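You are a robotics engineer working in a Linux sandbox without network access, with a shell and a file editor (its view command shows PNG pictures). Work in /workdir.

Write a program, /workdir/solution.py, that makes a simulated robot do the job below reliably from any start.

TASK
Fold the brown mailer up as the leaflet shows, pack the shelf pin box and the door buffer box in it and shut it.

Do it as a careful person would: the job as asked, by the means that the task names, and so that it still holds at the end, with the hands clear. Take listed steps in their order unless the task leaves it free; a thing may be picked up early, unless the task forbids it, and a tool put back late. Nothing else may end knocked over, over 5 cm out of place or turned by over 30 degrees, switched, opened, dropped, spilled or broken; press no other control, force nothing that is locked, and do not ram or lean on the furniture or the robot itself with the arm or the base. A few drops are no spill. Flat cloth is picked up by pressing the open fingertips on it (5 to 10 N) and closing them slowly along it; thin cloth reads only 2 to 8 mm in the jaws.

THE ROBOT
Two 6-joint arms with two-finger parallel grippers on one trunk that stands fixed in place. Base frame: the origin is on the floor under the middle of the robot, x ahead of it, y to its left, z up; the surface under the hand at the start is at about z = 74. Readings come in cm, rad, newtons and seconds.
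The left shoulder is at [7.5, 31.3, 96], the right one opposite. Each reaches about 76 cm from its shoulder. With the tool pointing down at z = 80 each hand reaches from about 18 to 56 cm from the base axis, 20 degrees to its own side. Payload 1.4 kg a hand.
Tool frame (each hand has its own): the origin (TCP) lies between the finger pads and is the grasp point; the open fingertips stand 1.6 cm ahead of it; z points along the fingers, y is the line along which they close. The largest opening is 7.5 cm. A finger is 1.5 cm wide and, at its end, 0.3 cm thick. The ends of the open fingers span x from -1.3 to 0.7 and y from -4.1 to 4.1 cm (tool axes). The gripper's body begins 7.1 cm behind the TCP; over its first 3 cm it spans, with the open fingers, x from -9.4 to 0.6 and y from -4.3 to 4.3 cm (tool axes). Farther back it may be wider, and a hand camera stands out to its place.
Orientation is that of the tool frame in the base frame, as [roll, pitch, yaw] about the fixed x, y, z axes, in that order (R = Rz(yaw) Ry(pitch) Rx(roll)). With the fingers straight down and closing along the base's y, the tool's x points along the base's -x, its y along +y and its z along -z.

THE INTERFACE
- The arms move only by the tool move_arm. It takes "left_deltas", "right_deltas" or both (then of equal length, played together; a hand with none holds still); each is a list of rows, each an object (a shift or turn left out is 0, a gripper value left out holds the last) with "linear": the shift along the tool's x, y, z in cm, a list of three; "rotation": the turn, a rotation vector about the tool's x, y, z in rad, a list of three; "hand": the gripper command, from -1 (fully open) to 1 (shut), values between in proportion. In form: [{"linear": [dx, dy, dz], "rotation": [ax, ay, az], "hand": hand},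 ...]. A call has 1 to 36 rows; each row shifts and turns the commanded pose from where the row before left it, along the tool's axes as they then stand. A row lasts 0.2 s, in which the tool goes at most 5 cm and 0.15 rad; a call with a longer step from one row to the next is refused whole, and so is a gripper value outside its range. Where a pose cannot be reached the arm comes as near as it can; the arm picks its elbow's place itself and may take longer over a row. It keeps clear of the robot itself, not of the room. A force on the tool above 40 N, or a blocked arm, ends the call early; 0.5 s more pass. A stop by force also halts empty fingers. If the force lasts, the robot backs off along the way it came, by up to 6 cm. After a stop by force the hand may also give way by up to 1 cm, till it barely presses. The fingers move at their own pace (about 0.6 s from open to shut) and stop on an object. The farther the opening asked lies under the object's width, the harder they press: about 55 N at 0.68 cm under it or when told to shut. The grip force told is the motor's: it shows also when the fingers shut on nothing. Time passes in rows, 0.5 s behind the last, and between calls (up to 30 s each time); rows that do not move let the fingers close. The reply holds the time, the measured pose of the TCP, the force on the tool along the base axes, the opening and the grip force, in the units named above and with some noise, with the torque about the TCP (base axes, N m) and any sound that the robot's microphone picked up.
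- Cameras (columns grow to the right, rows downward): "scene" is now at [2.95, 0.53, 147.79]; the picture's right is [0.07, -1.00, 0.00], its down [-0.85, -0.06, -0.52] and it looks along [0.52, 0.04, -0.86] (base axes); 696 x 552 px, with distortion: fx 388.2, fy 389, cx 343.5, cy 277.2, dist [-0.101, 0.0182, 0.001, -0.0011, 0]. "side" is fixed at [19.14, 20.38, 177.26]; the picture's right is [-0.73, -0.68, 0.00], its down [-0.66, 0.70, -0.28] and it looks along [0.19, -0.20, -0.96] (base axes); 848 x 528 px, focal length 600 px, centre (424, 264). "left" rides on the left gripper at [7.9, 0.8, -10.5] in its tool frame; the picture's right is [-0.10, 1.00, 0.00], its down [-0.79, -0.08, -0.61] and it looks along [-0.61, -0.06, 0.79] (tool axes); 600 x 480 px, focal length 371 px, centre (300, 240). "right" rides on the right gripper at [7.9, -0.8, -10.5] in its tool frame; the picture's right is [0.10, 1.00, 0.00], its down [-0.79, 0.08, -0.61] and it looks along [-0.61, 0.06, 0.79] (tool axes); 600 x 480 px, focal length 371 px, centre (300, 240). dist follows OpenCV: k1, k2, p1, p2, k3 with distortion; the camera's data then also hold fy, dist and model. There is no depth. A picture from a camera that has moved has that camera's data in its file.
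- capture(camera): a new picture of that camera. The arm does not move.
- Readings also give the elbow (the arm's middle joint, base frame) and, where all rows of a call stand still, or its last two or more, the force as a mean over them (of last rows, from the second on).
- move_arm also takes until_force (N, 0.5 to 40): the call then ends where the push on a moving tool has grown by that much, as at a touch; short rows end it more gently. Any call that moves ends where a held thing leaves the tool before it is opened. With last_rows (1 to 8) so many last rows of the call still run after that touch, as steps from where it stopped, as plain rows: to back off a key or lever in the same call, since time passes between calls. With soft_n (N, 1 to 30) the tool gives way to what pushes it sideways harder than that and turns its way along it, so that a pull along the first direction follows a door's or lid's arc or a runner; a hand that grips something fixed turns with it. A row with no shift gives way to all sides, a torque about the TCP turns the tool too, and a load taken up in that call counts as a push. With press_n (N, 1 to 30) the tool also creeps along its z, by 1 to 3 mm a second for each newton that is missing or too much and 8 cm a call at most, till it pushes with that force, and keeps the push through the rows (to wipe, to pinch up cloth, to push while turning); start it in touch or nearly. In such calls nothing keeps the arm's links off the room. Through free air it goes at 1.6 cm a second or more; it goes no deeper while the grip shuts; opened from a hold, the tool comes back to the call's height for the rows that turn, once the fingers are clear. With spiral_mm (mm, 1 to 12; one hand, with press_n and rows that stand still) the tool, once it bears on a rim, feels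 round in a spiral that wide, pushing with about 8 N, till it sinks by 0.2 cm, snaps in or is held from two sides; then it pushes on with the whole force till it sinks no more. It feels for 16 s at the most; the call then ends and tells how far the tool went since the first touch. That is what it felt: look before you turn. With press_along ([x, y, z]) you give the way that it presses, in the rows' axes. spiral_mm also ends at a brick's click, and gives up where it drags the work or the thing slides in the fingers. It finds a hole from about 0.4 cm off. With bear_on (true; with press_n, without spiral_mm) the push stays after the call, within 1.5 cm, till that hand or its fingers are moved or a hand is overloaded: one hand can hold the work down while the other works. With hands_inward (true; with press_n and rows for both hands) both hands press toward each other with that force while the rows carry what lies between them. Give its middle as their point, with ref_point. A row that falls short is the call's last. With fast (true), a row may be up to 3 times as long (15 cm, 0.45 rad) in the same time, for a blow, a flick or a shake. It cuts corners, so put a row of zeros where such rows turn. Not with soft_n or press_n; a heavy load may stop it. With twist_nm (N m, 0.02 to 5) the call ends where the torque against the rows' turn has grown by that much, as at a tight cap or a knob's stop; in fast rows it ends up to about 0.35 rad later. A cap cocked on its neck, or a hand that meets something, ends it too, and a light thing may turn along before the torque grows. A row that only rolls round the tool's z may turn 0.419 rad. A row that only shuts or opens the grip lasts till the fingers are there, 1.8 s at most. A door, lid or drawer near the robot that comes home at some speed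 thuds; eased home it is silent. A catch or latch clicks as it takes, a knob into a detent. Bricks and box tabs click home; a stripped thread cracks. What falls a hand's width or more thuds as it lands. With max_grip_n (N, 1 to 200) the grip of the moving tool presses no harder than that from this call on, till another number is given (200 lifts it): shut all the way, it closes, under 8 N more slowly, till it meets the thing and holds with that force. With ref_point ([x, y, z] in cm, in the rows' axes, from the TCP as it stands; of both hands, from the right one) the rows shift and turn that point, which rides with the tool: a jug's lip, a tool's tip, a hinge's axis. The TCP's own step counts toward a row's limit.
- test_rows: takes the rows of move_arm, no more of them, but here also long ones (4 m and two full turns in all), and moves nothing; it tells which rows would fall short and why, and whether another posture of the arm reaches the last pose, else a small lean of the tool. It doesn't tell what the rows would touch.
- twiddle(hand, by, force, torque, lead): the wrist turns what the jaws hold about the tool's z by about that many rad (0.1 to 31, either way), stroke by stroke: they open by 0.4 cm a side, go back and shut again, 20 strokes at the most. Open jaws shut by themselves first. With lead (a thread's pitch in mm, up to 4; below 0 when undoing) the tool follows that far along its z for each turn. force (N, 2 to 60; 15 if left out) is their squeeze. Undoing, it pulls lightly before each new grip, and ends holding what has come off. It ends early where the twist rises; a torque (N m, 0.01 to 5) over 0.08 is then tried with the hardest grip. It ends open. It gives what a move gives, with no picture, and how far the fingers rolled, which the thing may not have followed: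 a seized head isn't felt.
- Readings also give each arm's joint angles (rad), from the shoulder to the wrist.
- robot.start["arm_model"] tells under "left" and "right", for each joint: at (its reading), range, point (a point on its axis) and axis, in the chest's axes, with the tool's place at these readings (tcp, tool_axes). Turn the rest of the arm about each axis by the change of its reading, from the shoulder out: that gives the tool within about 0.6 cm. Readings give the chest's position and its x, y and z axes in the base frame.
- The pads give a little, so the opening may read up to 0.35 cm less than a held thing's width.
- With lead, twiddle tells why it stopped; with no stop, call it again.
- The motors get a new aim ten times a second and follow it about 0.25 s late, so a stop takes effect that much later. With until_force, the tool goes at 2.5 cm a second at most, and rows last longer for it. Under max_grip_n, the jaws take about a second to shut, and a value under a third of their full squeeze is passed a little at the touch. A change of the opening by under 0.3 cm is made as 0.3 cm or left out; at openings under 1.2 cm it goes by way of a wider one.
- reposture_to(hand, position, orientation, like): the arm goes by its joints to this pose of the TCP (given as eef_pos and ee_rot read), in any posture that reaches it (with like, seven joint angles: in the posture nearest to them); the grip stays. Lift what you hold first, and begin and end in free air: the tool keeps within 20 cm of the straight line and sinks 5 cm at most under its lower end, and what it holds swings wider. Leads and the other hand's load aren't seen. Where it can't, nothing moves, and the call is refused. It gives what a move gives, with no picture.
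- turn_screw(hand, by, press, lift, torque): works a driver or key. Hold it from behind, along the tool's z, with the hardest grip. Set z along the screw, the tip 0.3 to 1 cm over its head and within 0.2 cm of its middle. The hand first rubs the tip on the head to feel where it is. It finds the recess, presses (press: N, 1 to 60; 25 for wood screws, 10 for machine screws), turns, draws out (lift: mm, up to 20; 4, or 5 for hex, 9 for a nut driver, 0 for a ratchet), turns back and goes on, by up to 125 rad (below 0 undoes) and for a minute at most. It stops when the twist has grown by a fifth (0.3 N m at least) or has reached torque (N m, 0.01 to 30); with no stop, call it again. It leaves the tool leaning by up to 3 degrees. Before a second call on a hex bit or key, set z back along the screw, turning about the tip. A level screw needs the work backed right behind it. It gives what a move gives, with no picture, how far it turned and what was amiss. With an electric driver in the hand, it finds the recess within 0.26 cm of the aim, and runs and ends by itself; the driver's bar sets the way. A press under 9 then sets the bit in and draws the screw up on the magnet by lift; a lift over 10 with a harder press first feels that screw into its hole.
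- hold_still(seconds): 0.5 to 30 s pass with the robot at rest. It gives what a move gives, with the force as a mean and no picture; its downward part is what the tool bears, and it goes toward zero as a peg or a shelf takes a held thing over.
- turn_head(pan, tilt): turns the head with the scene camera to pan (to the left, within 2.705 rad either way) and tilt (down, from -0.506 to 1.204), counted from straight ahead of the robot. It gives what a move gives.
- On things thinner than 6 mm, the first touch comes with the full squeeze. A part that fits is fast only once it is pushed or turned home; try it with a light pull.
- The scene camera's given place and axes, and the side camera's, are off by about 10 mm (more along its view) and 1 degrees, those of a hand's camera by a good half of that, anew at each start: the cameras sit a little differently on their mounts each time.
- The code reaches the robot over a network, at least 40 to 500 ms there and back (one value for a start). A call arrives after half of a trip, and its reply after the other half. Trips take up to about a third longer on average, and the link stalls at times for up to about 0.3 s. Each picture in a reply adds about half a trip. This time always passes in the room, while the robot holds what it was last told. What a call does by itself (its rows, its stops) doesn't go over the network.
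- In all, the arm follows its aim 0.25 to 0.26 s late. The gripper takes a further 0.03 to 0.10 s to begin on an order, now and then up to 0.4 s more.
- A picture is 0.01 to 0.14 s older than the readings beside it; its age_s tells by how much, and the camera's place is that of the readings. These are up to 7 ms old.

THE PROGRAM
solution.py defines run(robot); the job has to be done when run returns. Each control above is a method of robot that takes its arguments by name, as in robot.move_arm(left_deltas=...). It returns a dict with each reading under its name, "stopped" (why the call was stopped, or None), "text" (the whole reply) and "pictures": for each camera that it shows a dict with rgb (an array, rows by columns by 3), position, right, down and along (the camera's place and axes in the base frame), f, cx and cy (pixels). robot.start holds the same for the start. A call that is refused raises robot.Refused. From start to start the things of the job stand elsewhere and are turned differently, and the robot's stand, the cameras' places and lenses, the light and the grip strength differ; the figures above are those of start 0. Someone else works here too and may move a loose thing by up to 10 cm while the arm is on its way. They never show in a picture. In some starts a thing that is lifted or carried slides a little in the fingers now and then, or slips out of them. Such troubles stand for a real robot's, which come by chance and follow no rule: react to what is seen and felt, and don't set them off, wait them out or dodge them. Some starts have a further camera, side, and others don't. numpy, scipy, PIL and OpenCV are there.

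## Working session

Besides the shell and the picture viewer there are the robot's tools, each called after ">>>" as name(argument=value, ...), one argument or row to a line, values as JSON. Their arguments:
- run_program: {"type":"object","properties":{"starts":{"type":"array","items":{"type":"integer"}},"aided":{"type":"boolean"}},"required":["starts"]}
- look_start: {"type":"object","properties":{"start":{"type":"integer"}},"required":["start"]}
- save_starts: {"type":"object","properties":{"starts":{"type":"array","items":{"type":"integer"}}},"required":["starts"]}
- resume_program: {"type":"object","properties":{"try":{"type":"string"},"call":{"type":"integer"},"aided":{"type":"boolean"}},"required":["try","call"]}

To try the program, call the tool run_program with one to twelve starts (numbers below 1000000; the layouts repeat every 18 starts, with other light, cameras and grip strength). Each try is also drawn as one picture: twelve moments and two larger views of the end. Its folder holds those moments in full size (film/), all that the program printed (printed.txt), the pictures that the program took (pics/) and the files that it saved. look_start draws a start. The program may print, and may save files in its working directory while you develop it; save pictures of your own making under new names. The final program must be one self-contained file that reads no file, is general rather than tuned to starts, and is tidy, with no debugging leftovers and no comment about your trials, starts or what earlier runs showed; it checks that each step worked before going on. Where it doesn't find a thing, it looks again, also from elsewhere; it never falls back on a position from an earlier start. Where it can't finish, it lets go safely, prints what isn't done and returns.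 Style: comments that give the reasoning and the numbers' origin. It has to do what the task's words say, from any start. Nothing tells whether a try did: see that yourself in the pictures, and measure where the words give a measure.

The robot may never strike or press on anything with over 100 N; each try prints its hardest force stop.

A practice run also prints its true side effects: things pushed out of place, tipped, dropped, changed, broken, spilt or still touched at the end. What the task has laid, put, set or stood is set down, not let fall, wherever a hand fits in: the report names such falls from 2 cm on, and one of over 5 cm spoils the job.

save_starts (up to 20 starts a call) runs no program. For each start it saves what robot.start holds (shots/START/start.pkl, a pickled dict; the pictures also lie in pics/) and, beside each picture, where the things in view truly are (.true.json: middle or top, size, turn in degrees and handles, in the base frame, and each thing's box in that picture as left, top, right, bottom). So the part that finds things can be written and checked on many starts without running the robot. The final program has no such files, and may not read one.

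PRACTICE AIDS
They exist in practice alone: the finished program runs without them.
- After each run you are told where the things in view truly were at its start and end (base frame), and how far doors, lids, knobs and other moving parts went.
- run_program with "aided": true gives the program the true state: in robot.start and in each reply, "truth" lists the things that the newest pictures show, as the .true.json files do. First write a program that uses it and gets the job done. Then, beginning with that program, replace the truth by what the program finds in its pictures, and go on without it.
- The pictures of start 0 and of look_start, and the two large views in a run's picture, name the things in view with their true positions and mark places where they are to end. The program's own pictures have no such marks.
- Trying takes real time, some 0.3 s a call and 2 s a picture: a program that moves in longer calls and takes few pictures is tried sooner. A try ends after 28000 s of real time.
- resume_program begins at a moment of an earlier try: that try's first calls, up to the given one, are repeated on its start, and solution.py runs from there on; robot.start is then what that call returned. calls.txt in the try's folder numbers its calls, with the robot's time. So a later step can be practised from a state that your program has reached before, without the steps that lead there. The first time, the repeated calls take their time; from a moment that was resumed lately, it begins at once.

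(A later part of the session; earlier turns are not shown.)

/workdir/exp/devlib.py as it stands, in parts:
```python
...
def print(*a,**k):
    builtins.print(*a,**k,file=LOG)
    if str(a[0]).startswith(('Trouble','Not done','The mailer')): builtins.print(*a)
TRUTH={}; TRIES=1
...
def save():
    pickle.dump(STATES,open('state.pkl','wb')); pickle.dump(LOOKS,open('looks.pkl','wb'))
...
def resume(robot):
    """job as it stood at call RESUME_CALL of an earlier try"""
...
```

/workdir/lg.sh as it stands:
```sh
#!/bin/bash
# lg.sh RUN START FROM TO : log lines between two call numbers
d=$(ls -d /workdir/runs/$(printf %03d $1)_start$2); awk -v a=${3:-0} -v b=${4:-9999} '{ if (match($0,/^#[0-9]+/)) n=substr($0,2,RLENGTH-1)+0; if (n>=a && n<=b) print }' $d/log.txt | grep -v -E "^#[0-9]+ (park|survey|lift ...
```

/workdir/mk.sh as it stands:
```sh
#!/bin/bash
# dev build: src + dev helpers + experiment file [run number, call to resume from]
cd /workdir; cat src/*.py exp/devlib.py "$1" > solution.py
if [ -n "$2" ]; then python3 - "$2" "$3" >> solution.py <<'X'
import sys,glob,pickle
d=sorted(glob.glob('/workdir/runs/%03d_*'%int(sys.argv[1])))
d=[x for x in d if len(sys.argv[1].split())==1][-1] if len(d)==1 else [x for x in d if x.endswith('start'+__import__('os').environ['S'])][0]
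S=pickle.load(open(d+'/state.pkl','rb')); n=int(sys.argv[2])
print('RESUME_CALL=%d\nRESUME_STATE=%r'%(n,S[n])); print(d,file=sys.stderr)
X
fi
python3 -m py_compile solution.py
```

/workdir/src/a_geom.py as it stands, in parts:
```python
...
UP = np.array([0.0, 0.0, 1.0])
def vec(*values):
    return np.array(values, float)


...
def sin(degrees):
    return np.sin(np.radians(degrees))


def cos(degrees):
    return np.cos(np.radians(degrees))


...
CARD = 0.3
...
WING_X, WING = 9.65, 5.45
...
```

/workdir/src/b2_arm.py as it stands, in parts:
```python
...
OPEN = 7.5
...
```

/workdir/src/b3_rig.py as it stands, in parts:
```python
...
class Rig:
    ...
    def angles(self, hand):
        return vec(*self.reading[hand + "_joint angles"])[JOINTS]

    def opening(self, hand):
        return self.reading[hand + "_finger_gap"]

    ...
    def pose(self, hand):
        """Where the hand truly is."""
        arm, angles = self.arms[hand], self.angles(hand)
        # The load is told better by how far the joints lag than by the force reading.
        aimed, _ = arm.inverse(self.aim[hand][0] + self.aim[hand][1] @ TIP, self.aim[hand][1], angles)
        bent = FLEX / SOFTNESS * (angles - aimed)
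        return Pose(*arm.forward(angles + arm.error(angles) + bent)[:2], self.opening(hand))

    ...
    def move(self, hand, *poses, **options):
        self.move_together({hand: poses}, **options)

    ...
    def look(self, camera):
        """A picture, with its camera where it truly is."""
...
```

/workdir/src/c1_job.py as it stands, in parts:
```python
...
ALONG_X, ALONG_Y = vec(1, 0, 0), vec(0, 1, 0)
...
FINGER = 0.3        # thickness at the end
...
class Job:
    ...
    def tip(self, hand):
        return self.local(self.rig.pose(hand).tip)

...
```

```bash
cd /workdir; d=runs/032_start4; grep -n -A48 'def pinch_up' $d/solution.py | cut -c1-190 | head -75; grep -E "curl|scoop" runs/049_start0/log.txt | cut -c1-140 | head -12;  grep -E "curl|scoop" runs/050_start13/log.txt | cut -c1-140
```

```text
672:    def pinch_up(self, hand, crease, out, length, side, tilt=0, top=45, squeeze=14, press=24, bend=6):
673-        """Raises a flat panel with one hand; out leads from its crease to its edge, side along the crease."""
674-        inset = (OPEN - length) / 2
675-        pivot = vec(*crease, CARD) - out * (inset + FINGER)
676-
677-        def rolled(lean, width, gap, down, up):
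678-            across = out * cos(lean) + UP * sin(lean)
679-            normal = UP * cos(lean) - out * sin(lean)
680-            lever = across * (width / 2 + FINGER)
681-            return self.pose(pivot + lever, -normal * cos(tilt) - side * sin(tilt), side, gap,
682-                             normal * up - UP * down, np.cross(lever, normal * up + UP * down))
683-
684-        level = -np.degrees(CARD / OPEN)
685-        pivot[2] += self.press({hand: rolled(level, OPEN, OPEN, 0, 0)}, 10)[hand]
686-        st(self,hand,'down %.2f'%pivot[2])
687-        self.rig.move(hand, rolled(level, OPEN, OPEN, press, -4))
688-        self.rig.move(hand, *[rolled(level, OPEN - inset, 0, press, -4)] * 6, max_grip_n=squeeze)
689-        st(self,hand,'shut')
690-        width = self.rig.opening(hand)
691-        if width > length - 0.5:
692-            for a in DEV_A:
693-                self.rig.move(hand, rolled(min(a,top), width, 0, press, bend), step=0.7); st(self,hand,'lean %d'%a)
694-                if self.rig.opening(hand) < length - 1: break
695-        raised = self.rig.opening(hand) > length - 1
696-        free = self.rig.goal[hand].but(gap=OPEN, push=(0, 0, 0), twist=(0, 0, 0))
697-        self.rig.move(hand, free.shifted(0.5 * UP), rolled(15, OPEN, OPEN, 0, 0).shifted(7 * UP), max_grip_n=200)
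698-        return raised
699-DEV_A=(0,5,12,25,45)
700-
701-# ---- development only
702-import pickle, builtins, time
703-np.set_printoptions(precision=2, suppress=True, linewidth=170)
704-LOG=open('log.txt','w',buffering=1)
705-def print(*a,**k): builtins.print(*a,**k,file=LOG)
706-TRUTH={}
707-SHORT={'front wall':'front','back wall':'back','tuck flap':'tuck','outer wall':'outer','wall top':'rim','inner wall':'inner','lid wing':'wing'}
708-class Spy:
709-    def __init__(s,r): s.r=r; s.start=r.start; s.n=0; s.note(r.start)
710-    def note(s,rep):
711-        for t in rep.get('truth',[]) or []:
712-            n=t['name'].replace('brown mailer ','')
713-            for a,b in SHORT.items(): n=n.replace(a,b)
714-            TRUTH[n]=t
715-        extra=[l for l in rep['text'].split('\n') if not l.startswith(('clock','left_','right_','chest','head pan','left joints','right joints','truth','stops so far'))]
716-        if extra and 'left_eef_pos' in rep and s.n: print('   TEXT',s.n,extra)
717-        return rep
718-    def __getattr__(s,k):
719-        def f(**kw):
720-            s.n+=1; return s.note(getattr(s.r,k)(**kw))
#59 press<curl_wing r 12.6,19.8,9.3 e0.2,-0.2,0.1 F2,-8,0 g7.50 | T 31.5 -0.9 -93
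#60 press<curl_wing r 12.4,20.0,1.7 e0.1,0.0,0.4 F-1,2,-0 g7.50 | T 31.5 -0.9 -93
#61 press<curl_wing r 12.7,20.0,0.2 e0.3,-0.0,0.1 F-3,5,10 g7.48 | T 31.5 -0.9 -93
#62 curl_wing<take_wing r 12.6,19.8,0.1 e0.2,-0.2,-0.2 F-0,0,25 g7.48 | T 31.5 -0.9 -93
#63 curl_wing<take_wing r 12.2,19.7,0.0 e0.3,-0.3,-0.2 F-1,2,26 g6.72 | T 31.5 -0.9 -93
#63 curl_wing<take_wing r 12.2,19.7,0.0 e0.3,-0.3,-0.2 F-1,2,26 g6.72 | T 31.5 -0.9 -93
#64 curl_wing<take_wing r 12.1,19.9,4.3 e0.3,-0.1,0.0 F-1,-0,-3 g7.50 | T 31.5 -0.9 -93
#65 scoop_wing<take_wing r 15.8,20.6,5.5 e0.2,0.1,0.3 F-1,-3,1 g5.00 | T 31.5 -0.9 -93
#66 scoop_wing<take_wing r 15.4,20.6,2.3 e0.3,0.1,-0.1 F4,5,3 g4.98 | T 31.5 -0.9 -93
#67 scoop_wing<take_wing r 10.5,20.4,4.8 e-0.3,-0.1,0.9 F1,8,-4 g5.00 | T 31.9 -0.7 -91
#68 shut_on_card<scoop_wing r 12.4,20.4,2.1 e0.1,-0.1,0.3 F-1,-1,0 g1.99 | T 31.9 -0.7 -91
#60 press<curl_wing r 12.5,19.7,8.9 e0.1,-0.3,-0.2 F3,-7,1 g7.50 | T 28.6 0.6 -88
#61 press<curl_wing r 12.3,19.7,1.4 e-0.1,-0.3,0.1 F1,1,3 g7.50 | T 28.6 0.6 -88
#62 press<curl_wing r 12.3,20.1,0.4 e-0.1,0.1,0.2 F-1,2,15 g7.49 | T 28.6 0.6 -88
#63 curl_wing<take_wing r 12.5,19.6,-0.4 e0.2,-0.4,-0.8 F-4,1,28 g7.49 | T 28.6 0.6 -88
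#64 curl_wing<take_wing r 12.1,19.6,-0.4 e0.2,-0.4,-0.8 F-1,2,28 g6.59 | T 28.6 0.6 -88
#65 curl_wing<take_wing r 11.7,19.9,1.9 e0.2,-0.1,-0.3 F3,1,19 g5.33 | T 28.6 0.6 -88 W0,33
#66 curl_wing<take_wing r 11.7,20.1,6.0 e0.2,0.1,-0.2 F-5,7,-2 g7.50 | T 28.6 0.6 -88 W0,11
#67 scoop_wing<take_wing r 15.7,20.6,5.2 e0.1,0.1,0.0 F-2,-7,2 g5.10 | T 28.6 0.6 -88 W0,11
#68 scoop_wing<take_wing r 15.2,20.5,2.2 e0.1,0.0,-0.1 F3,4,5 g5.07 | T 28.6 0.6 -88 W0,11
#69 scoop_wing<take_wing r 10.9,20.4,4.0 e0.1,-0.1,0.1 F2,6,-3 g5.10 | T 28.6 0.6 -88 b4 W0,26
```

```bash
cd /workdir; cat > exp/j1.py <<'E'
def run(robot):
    job=resume(robot); rig=job.rig
    g=rig.goal['right']; print(job.shape); rig.look('right')
    y=21; inset=(OPEN-WING)/2
    pivot = vec(WING_X - inset - FINGER, y, CARD)
    def rolled(lean, width, gap, down, up):
        normal = vec(-sin(lean), 0, cos(lean))
        lever = vec(cos(lean), 0, sin(lean)) * (width / 2 + FINGER)
        return job.pose(pivot + lever, sin(19) * ALONG_Y - cos(19) * normal, -ALONG_Y, gap,
                        normal * up - UP * down, np.cross(lever, normal * up + UP * down))
    pivot[2]+=g.tip[2]-rolled(-2.3,OPEN-inset,0,0,0).tip[2]; print(pivot)
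    w=rig.opening('right')
    for lean,up in ((-2.3,-2),(-2.3,0),(-2.3,2),(-2.3,4),(0,5),(2,5),(4,5)):
        rig.move('right',rolled(lean,w,w-1.5,27,up),step=0.3); p=rig.pose('right'); print(lean,up,'roll %.1f'%np.degrees(np.arcsin(p.rot[2,1])),TRUTH['right wing']['now'],rig.reading['right_gripper_force'],np.round(rig.angles('right'),2))
    rig.look('right'); save()
E
S=0 ./mk.sh exp/j1.py 50 76
```

```text
/workdir/runs/050_start0
```

>>> resume_program(
  try="050_start0",
  call=76,
  aided=true,
)

```text
start 0: the program ran to its end; ended at 175 s after 9 calls; force stops 0; side effects: spares is still touched; spares lid is still touched; spares right dust is still touched; picture: runs/051_start0/film.png
truly, at the start (base frame, cm): brown mailer middle [31.7, 6.2, 74.1], turned -125.0 degrees; shelf pin box middle [38.4, 38.9, 74.9], turned 140.0 degrees; brown mailer inside top [32.0, 5.9, 74.3], turned -125.0 degrees; door buffer box middle [43.2, -28.3, 74.9], turned 30.0 degrees; brown mailer right back ear middle [31.9, -10.4, 74.1], turned to 0.0 degrees (shut 90.0, open 0.0); brown mailer right outer wall middle [23.7, -5.3, 74.1], turned to 0.0 degrees (shut 90.0, open 0.0); brown mailer right wall top middle [21.7, -8.2, 74.1], turned to 0.0 degrees (shut 90.0, open 0.0); brown mailer right lid wing middle [40.9, -14.9, 74.1], turned to 0.0 degrees (shut 90.0, open 0.0); brown mailer back wall middle [39.7, 0.6, 74.1], turned to -0.0 degrees (shut 90.0, open 0.0); brown mailer right inner wall middle [19.7, -11.0, 74.1], turned to 0.0 degrees (shut 90.0, open 0.0); brown mailer lid middle [47.6, -4.9, 74.1], turned to -0.0 degrees (shut 90.0, open 0.0); brown mailer right front ear middle [16.0, 0.6, 74.1], turned to -0.0 degrees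 (shut 90.0, open 0.0); brown mailer front wall middle [23.7, 11.8, 74.1], turned to 0.0 degrees (shut 90.0, open 0.0); brown mailer tuck flap middle [55.3, -10.3, 74.1], turned to -0.0 degrees (shut 90.0, open 0.0); brown mailer left back ear middle [47.3, 11.7, 74.1], turned to 0.0 degrees (shut 90.0, open 0.0); brown mailer left lid wing middle [54.7, 4.9, 74.1], turned to 0.0 degrees (shut 90.0, open 0.0)
truly, at the end (base frame, cm): brown mailer middle [31.0, -0.6, 74.1], turned -93.0 degrees; shelf pin box middle [38.4, 38.9, 74.9], turned 140.0 degrees; brown mailer inside top [31.4, -0.6, 74.3], turned -93.0 degrees; door buffer box middle [36.0, -41.8, 74.9], turned 30.0 degrees; brown mailer right lid wing middle [50.0, -13.5, 74.4], turned to 5.4 degrees (shut 90.0, open 0.0); brown mailer left outer wall middle [31.6, 13.4, 74.2], turned to 0.0 degrees (shut 90.0, open 0.0); brown mailer front wall middle [21.2, -0.1, 74.2], turned to 0.0 degrees (shut 90.0, open 0.0); brown mailer right back ear middle [40.0, -14.5, 74.2], turned to 0.0 degrees (shut 90.0, open 0.0); brown mailer left front ear middle [21.9, 13.3, 74.2], turned to 0.0 degrees (shut 90.0, open 0.0); brown mailer left wall top middle [31.8, 16.9, 74.2], turned to 0.1 degrees (shut 90.0, open 0.0); brown mailer lid middle [50.4, -1.5, 74.1], turned to 0.0 degrees (shut 90.0, open 0.0); brown mailer back wall middle [40.8, -1.0, 74.1], turned to -0.0 degrees (shut 90.0, open 0.0); brown mailer left back ear middle [41.3, 12.4, 74.2], turned to 0.0 degrees (shut 90.0, open 0.0); brown mailer tuck flap middle [59.7, -1.9, 74.1], turned to 0.0 degrees (shut 90.0, open 0.0); brown mailer left inner wall middle [31.9, 20.3, 74.2], turned to 0.1 degrees (shut 90.0, open 0.0); brown mailer right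 outer wall middle [30.3, -14.6, 74.2], turned to 0.0 degrees (shut 90.0, open 0.0)
truly, parts that move: brown mailer right back ear turns from 90 (shut) to 0 (open) degrees: 0 at the start, 0 to 0 on the way, 0 at the end; brown mailer right outer wall turns from 90 (shut) to 0 (open) degrees: 0 at the start, 0 to 0 on the way, 0 at the end; brown mailer right wall top turns from 90 (shut) to 0 (open) degrees: 0 at the start, 0 to 0 on the way, -0 at the end; brown mailer right lid wing turns from 90 (shut) to 0 (open) degrees: 0 at the start, 0 to 5.4 on the way, 5.4 at the end; brown mailer back wall turns from 90 (shut) to 0 (open) degrees: -0 at the start, -0 to -0 on the way, -0 at the end; brown mailer right inner wall turns from 90 (shut) to 0 (open) degrees: 0 at the start, 0 to 0 on the way, 0 at the end; brown mailer lid turns from 90 (shut) to 0 (open) degrees: -0 at the start, -0 to -0 on the way, 0 at the end; brown mailer right front ear turns from 90 (shut) to 0 (open) degrees: -0 at the start, -0 to -0 on the way, 0 at the end
```

```bash
cd /workdir; cat runs/051_start0/log.txt | cut -c1-170; ls runs/051_start0/pics
```

```text
{'x': np.float64(30.003912657917613), 'y': np.float64(0.31466650054598316), 'yaw': np.float64(-93.0092019782039)}
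[ 8.32 21.    0.43]
#78  r 12.0,20.5,-0.2 e0.2,-0.5,-0.5 F-2,0,26 g6.28 | T 31.0 -0.6 -93
-2.3 -2 roll 1.9 0.1 8.1 [0.35 0.87 1.52 0.49 1.69 0.35]
#79  r 11.9,20.5,-0.1 e0.1,-0.5,-0.4 F-2,-3,26 g5.98 | T 31.0 -0.6 -93
-2.3 0 roll 1.9 0.1 8.8 [0.35 0.87 1.52 0.49 1.69 0.35]
#80  r 11.8,20.6,0.1 e-0.0,-0.4,-0.2 F-2,-2,26 g5.94 | T 31.0 -0.6 -93
-2.3 2 roll 2.1 0.1 6.6 [0.35 0.87 1.51 0.49 1.69 0.35]
#81  r 11.6,20.5,-0.0 e-0.1,-0.5,-0.3 F-3,0,23 g5.50 | T 31.0 -0.6 -93
-2.3 4 roll 2.4 0.0 8.1 [0.35 0.87 1.52 0.48 1.69 0.35]
#82  r 11.5,20.7,0.2 e-0.3,-0.3,-0.3 F-1,-1,21 g5.25 | T 31.0 -0.6 -93
0 5 roll 1.2 1.2 10.0 [0.36 0.88 1.48 0.51 1.71 0.35]
#83  r 11.4,20.8,0.4 e-0.4,-0.2,-0.2 F-1,1,20 g5.25 | T 31.0 -0.6 -93 W0,3
2 5 roll -0.7 3.3 10.0 [0.37 0.89 1.45 0.55 1.74 0.36]
#84  r 11.3,20.8,0.5 e-0.4,-0.2,-0.1 F-0,-2,20 g5.25 | T 31.0 -0.6 -93 W0,5
4 5 roll -2.8 5.4 9.4 [0.39 0.9  1.43 0.57 1.78 0.36]
100_right.json
100_right.png
109_right.json
109_right.png
```

```bash
cd /workdir; W=150 ./lg.sh 50 6 | grep -E "ITEM|drag_item|slide|Trouble" | head -40; echo; W=150 ./lg.sh 49 6 | grep -E "ITEM|slide<drag_item" | head -14
```

```text
  ITEM shelf ([27.0, 29.2, 75.9], 2, True) | s[27.4, 28.9, 74.9]1 d[62.9, -28.6, 74.9]-90
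  ITEM door  ([63.2, -27.7, 75.8], 92, True) | s[27.4, 28.9, 74.9]1 d[62.9, -28.6, 74.9]-90
  ITEM shelf ([27.0, 29.2, 75.9], 1, True) | s[27.4, 28.9, 74.9]1 d[62.9, -28.6, 74.9]-90
#31 hover<drag_item l 36.4,3.1,11.8 e-0.0,-0.0,0.1 F1,1,0 g0.00 | s[27.4, 28.9, 74.9]1 d[62.9, -28.6, 74.9]-90
  ITEM shelf ([26.3, 29.4, 75.9], 2, True) | s[27.4, 28.9, 74.9]1 d[62.9, -28.6, 74.9]-90
#33 drag_item<put_aside l 37.2,5.0,3.1 e-0.1,-0.2,0.0 F0,0,1 g0.00 | s[32.4, 26.4, 74.9]1 d[62.9, -28.6, 74.9]-90
#34 drag_item<put_aside l 36.9,5.0,1.6 e-0.4,-0.2,-0.3 F2,2,1 g0.00 | s[35.4, 24.9, 74.9]0 d[62.9, -28.6, 74.9]-90
#36 slide<drag_item l 44.9,-8.8,1.2 e-0.0,-0.2,-0.4 F-1,-2,-0 g0.00 | s[35.4, 24.9, 74.9]0 d[62.9, -28.6, 74.9]-90
  ITEM shelf ([35.0, 25.2, 75.9], 2, True) | s[35.4, 24.9, 74.9]0 d[62.9, -28.6, 74.9]-90
#40 hover<drag_item l 30.5,-1.7,12.2 e-0.1,-0.0,0.3 F0,1,2 g0.00 | s[35.4, 24.9, 74.9]0 d[62.9, -28.6, 74.9]-90
  ITEM shelf ([34.2, 25.6, 75.9], 180, True) | s[35.4, 24.9, 74.9]0 d[62.9, -28.6, 74.9]-90
#42 drag_item<put_aside l 31.1,-1.1,3.3 e-0.1,-0.1,0.2 F-1,0,1 g0.00 | s[35.4, 24.9, 74.9]0 d[62.9, -28.6, 74.9]-90
#43 drag_item<put_aside l 31.1,-1.0,1.7 e-0.1,-0.0,-0.2 F1,1,1 g0.00 | s[35.4, 24.9, 74.9]0 d[62.9, -28.6, 74.9]-90
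#44 slide<drag_item l 44.8,-8.8,1.5 e-0.1,-0.1,-0.2 F-0,-0,0 g0.00 | s[35.5, 26.0, 74.9]-2 d[62.9, -28.6, 74.9]-90
  ITEM shelf ([35.2, 26.4, 75.9], 180, True) | s[35.5, 26.0, 74.9]-2 d[62.9, -28.6, 74.9]-90
#48 hover<drag_item l 31.5,-2.1,12.1 e-0.1,0.1,0.2 F-1,-2,-0 g0.00 | s[35.5, 26.0, 74.9]-2 d[62.9, -28.6, 74.9]-90
  ITEM shelf ([34.3, 26.8, 75.9], 179, True) | s[35.5, 26.0, 74.9]-2 d[62.9, -28.6, 74.9]-90
#50 drag_item<put_aside l 32.2,-1.4,3.1 e-0.1,0.1,-0.0 F1,1,1 g0.00 | s[35.5, 26.0, 74.9]-2 d[62.9, -28.6, 74.9]-90
#51 drag_item<put_aside l 32.1,-1.6,1.7 e-0.2,-0.2,-0.2 F-1,1,2 g0.00 | s[35.5, 26.0, 74.9]-2 d[62.9, -28.6, 74.9]-90
#52 slide<drag_item l 44.8,-8.8,1.5 e-0.1,-0.2,-0.2 F-1,-3,-0 g0.00 | s[35.5, 26.0, 74.9]-2 d[62.9, -28.6, 74.9]-90
  ITEM shelf ([35.3, 26.4, 75.9], 180, True) | s[35.5, 26.0, 74.9]-2 d[62.9, -28.6, 74.9]-90
#56 hover<drag_item l 31.8,-2.1,11.7 e0.2,0.2,-0.2 F-2,-5,-1 g0.00 | s[35.5, 26.0, 74.9]-2 d[62.9, -28.6, 74.9]-90
  ITEM shelf ([34.3, 26.8, 75.9], 179, True) | s[35.5, 26.0, 74.9]-2 d[62.9, -28.6, 74.9]-90
#58 drag_item<put_aside l 32.2,-1.5,3.3 e-0.1,0.1,0.2 F-1,1,2 g0.00 | s[35.5, 26.0, 74.9]-2 d[62.9, -28.6, 74.9]-90
#59 drag_item<put_aside l 32.2,-1.4,1.7 e-0.1,0.1,-0.2 F1,3,0 g0.00 | s[35.5, 26.0, 74.9]-2 d[62.9, -28.6, 74.9]-90
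#60 slide<drag_item l 44.9,-8.8,1.4 e0.1,-0.2,-0.3 F0,-2,-1 g0.00 | s[36.1, 28.7, 74.9]-6 d[62.9, -28.6, 74.9]-90
Trouble while trying to move the two small boxes out of the way: the shelf pin box doesn't follow the fingertip

  ITEM shelf ([26.9, 29.0, 75.9], 2, True) | s[27.4, 28.9, 74.9]1 d[62.9, -28.6, 74.9]-90
  ITEM door  ([63.1, -27.9, 75.8], 92, True) | s[27.4, 28.9, 74.9]1 d[62.9, -28.6, 74.9]-90
  ITEM shelf ([26.9, 29.0, 75.9], 1, True) | s[27.4, 28.9, 74.9]1 d[62.9, -28.6, 74.9]-90
  ITEM shelf ([26.3, 29.2, 75.9], 2, True) | s[27.4, 28.9, 74.9]1 d[62.9, -28.6, 74.9]-90
#36 slide<drag_item l 44.9,-8.9,1.6 e-0.1,-0.2,-0.2 F-0,-1,1 g0.00 | s[36.0, 38.8, 74.9]20 d[62.9, -28.6, 74.9]-90
  ITEM shelf ([35.3, 38.8, 75.9], 21, True) | s[36.0, 38.8, 74.9]20 d[62.9, -28.6, 74.9]-90
  ITEM door  ([63.1, -27.9, 75.8], 92, True) | s[36.0, 38.8, 74.9]20 d[62.9, -28.6, 74.9]-90
  ITEM door  ([63.2, -28.0, 75.8], 91, True) | s[36.0, 38.8, 74.9]20 d[62.9, -28.6, 74.9]-90
#46 slide<drag_item r -32.6,17.8,1.9 e0.0,0.3,-0.3 F0,0,-1 g0.00 | s[36.0, 38.8, 74.9]20 d[36.0, -41.2, 74.9]-92
  ITEM door  ([36.4, -40.8, 75.8], 91, True) | s[36.0, 38.8, 74.9]20 d[36.0, -41.2, 74.9]-91
```

```bash
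cd /workdir; W=150 ./lg.sh 50 13 70 | grep -v -E "ITEM|retreat|TEXT" | head -60
```

```text
#70 shut<shut_on_card r 12.2,20.5,1.7 e-0.0,0.0,-0.1 F1,-4,1 g1.92 | T 28.6 0.6 -88 b2 W0,21
#71 wait 0.5 | T 28.6 0.6 -88 W0,34
#73 fold_back_wall<f r 12.5,13.2,11.7 e0.2,-0.6,-0.4 F0,-5,-4 g0.26 | T 28.4 0.5 -89 b52 W0,35
#74 fold_back_wall<f r 13.1,12.5,11.2 e0.5,-1.0,-0.7 F1,2,-3 g0.22 | T 28.2 0.4 -90 b78 l-46 W0,28
#75 fold_back_wall<f r 13.2,3.2,10.8 e0.3,-0.8,-0.2 F4,6,11 g0.21 | T 28.2 0.4 -90 b140 l-76 E0,-10,0,-10 W0,10
#76 wait 20 | T 28.1 0.4 -90 b142 l-77 E0,-14,0,-14 W0,10
#77 fold_back_wall<f r 12.8,10.0,12.8 e0.5,-0.8,-0.4 F2,-0,0 g0.21 | T 28.1 0.4 -90 b82 l-34 W0,33
#78 fold_back_wall<f l -4.9,-2.4,0.5 e0.1,-0.2,0.2 F-1,-2,12 g0.00 | T 28.1 0.4 -90 b82 l-34 W0,33
#79 fold_back_wall<f r 13.0,22.7,12.8 e0.3,-0.1,-0.4 F-2,-7,-3 g0.21 l -4.2,10.7,0.4 e0.4,1.0,0.1 F3,4,8 g0.00 | T 41.1 1.4 -92 b82 l-34 W0,32
#81 press<crease_front_wall l -6.1,-8.8,9.1 e-0.1,0.0,-0.2 F2,4,-1 g0.00 | T 41.1 1.4 -93 b82 l-34 W0,32
#82 press<crease_front_wall l -6.0,-8.7,1.7 e-0.0,0.1,0.2 F0,0,2 g0.00 | T 41.1 1.4 -93 b82 l-34 W0,32
#83 press<crease_front_wall l -6.3,-8.8,0.3 e-0.3,0.0,-0.0 F0,0,26 g0.00 | T 41.2 1.5 -92 b82 l-35 W0,32
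#84 crease_front_wall<fold_back_wall r 11.6,-3.4,20.5 e-0.1,-0.1,-0.2 F-3,7,-2 g0.21 | T 39.7 0.9 -95 f38 b89 l-37 L2,0,-0 R2,-0,0 W0,26 tilt38
#85 wait 5 | T 39.7 0.8 -95 f38 b89 l-37 L2,0,-0 R2,-0,0 W0,26 tilt38
#86 crease_front_wall<fold_back_wall r 11.9,9.8,13.4 e0.2,0.1,0.2 F2,-7,0 g0.21 | T 41.7 1.2 -93 f3 b83 l-40 W0,33 tilt3
#87 crease_front_wall<fold_back_wall r 15.6,7.0,14.8 e-0.1,-0.2,-0.4 F-0,6,-0 g4.02 | T 41.6 1.2 -93 f5 b77 l-40 W0,19 tilt5
  LOOK 41.8 0.9 -93 f12 b73 l-42 E0,-10,0,-10 W0,18 | T 41.7 1.2 -92 f12 b73 l-41 W0,19
#91 wait 0.5 | T 41.7 1.2 -92 f12 b73 l-41 W0,19
STEP fold up the front wall #91 t242 T 41.7 1.2 -92 f12 b73 l-41 W0,19 s[38.0, 40.9, 74.9]58 d[47.2, -44.2, 74.9]169
#92 press<fold_front_wall l -4.0,2.0,9.5 e-0.0,-0.2,0.2 F-2,-5,0 g0.00 | T 41.7 1.2 -92 f12 b73 l-41 W0,19
#93 press<fold_front_wall l -3.9,2.2,1.7 e0.1,0.0,0.2 F-0,-1,1 g0.00 | T 41.7 1.2 -92 f12 b73 l-41 W0,19
#94 press<fold_front_wall l -3.9,1.9,0.3 e0.1,-0.3,-0.0 F-0,-2,28 g0.00 | T 41.7 1.2 -92 f12 b73 l-41 W0,19
#95 fold_front_wall<f r 5.2,-15.1,9.4 e0.2,-0.1,0.2 F-2,1,1 g0.00 | T 41.7 1.2 -92 f12 b73 l-41 W0,19
#96 fold_front_wall<f r 4.8,-15.0,0.2 e-0.2,-0.1,0.0 F1,-0,3 g0.00 | T 41.7 1.2 -92 f12 b73 l-41 W0,19
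#97 fold_front_wall<f r 5.5,-10.2,4.3 e0.5,-0.8,-0.3 F1,-7,-1 g0.00 | T 42.2 1.1 -90 f49 b72 l-41 W0,19
#98 fold_front_wall<f r 5.3,-14.5,1.7 e0.3,-0.4,-0.3 F-0,0,0 g0.00 | T 42.2 1.1 -90 f21 b72 l-41 W0,19
#99 fold_front_wall<f r 5.8,-1.7,3.3 e0.8,2.0,-0.3 F2,-3,1 g0.00 | T 42.2 1.1 -90 f22 b72 l-41 W0,19
#100 fold_front_wall<f r 6.1,-1.1,2.7 e1.1,2.2,-0.5 F2,-4,0 g0.00 | T 42.2 1.1 -90 f22 b72 l-41 W0,19
Trouble while trying to fold up the front wall: the fingers slipped off the front wall
#107 wait 0.5 | T 42.2 1.0 -90 f22 b72 l-41 W0,19
END ['fold up the front wall', 'fold in the ears', 'fold the sides over and click them home', 'pack the shelf pin box', 'pack the door buffer box', "f
```

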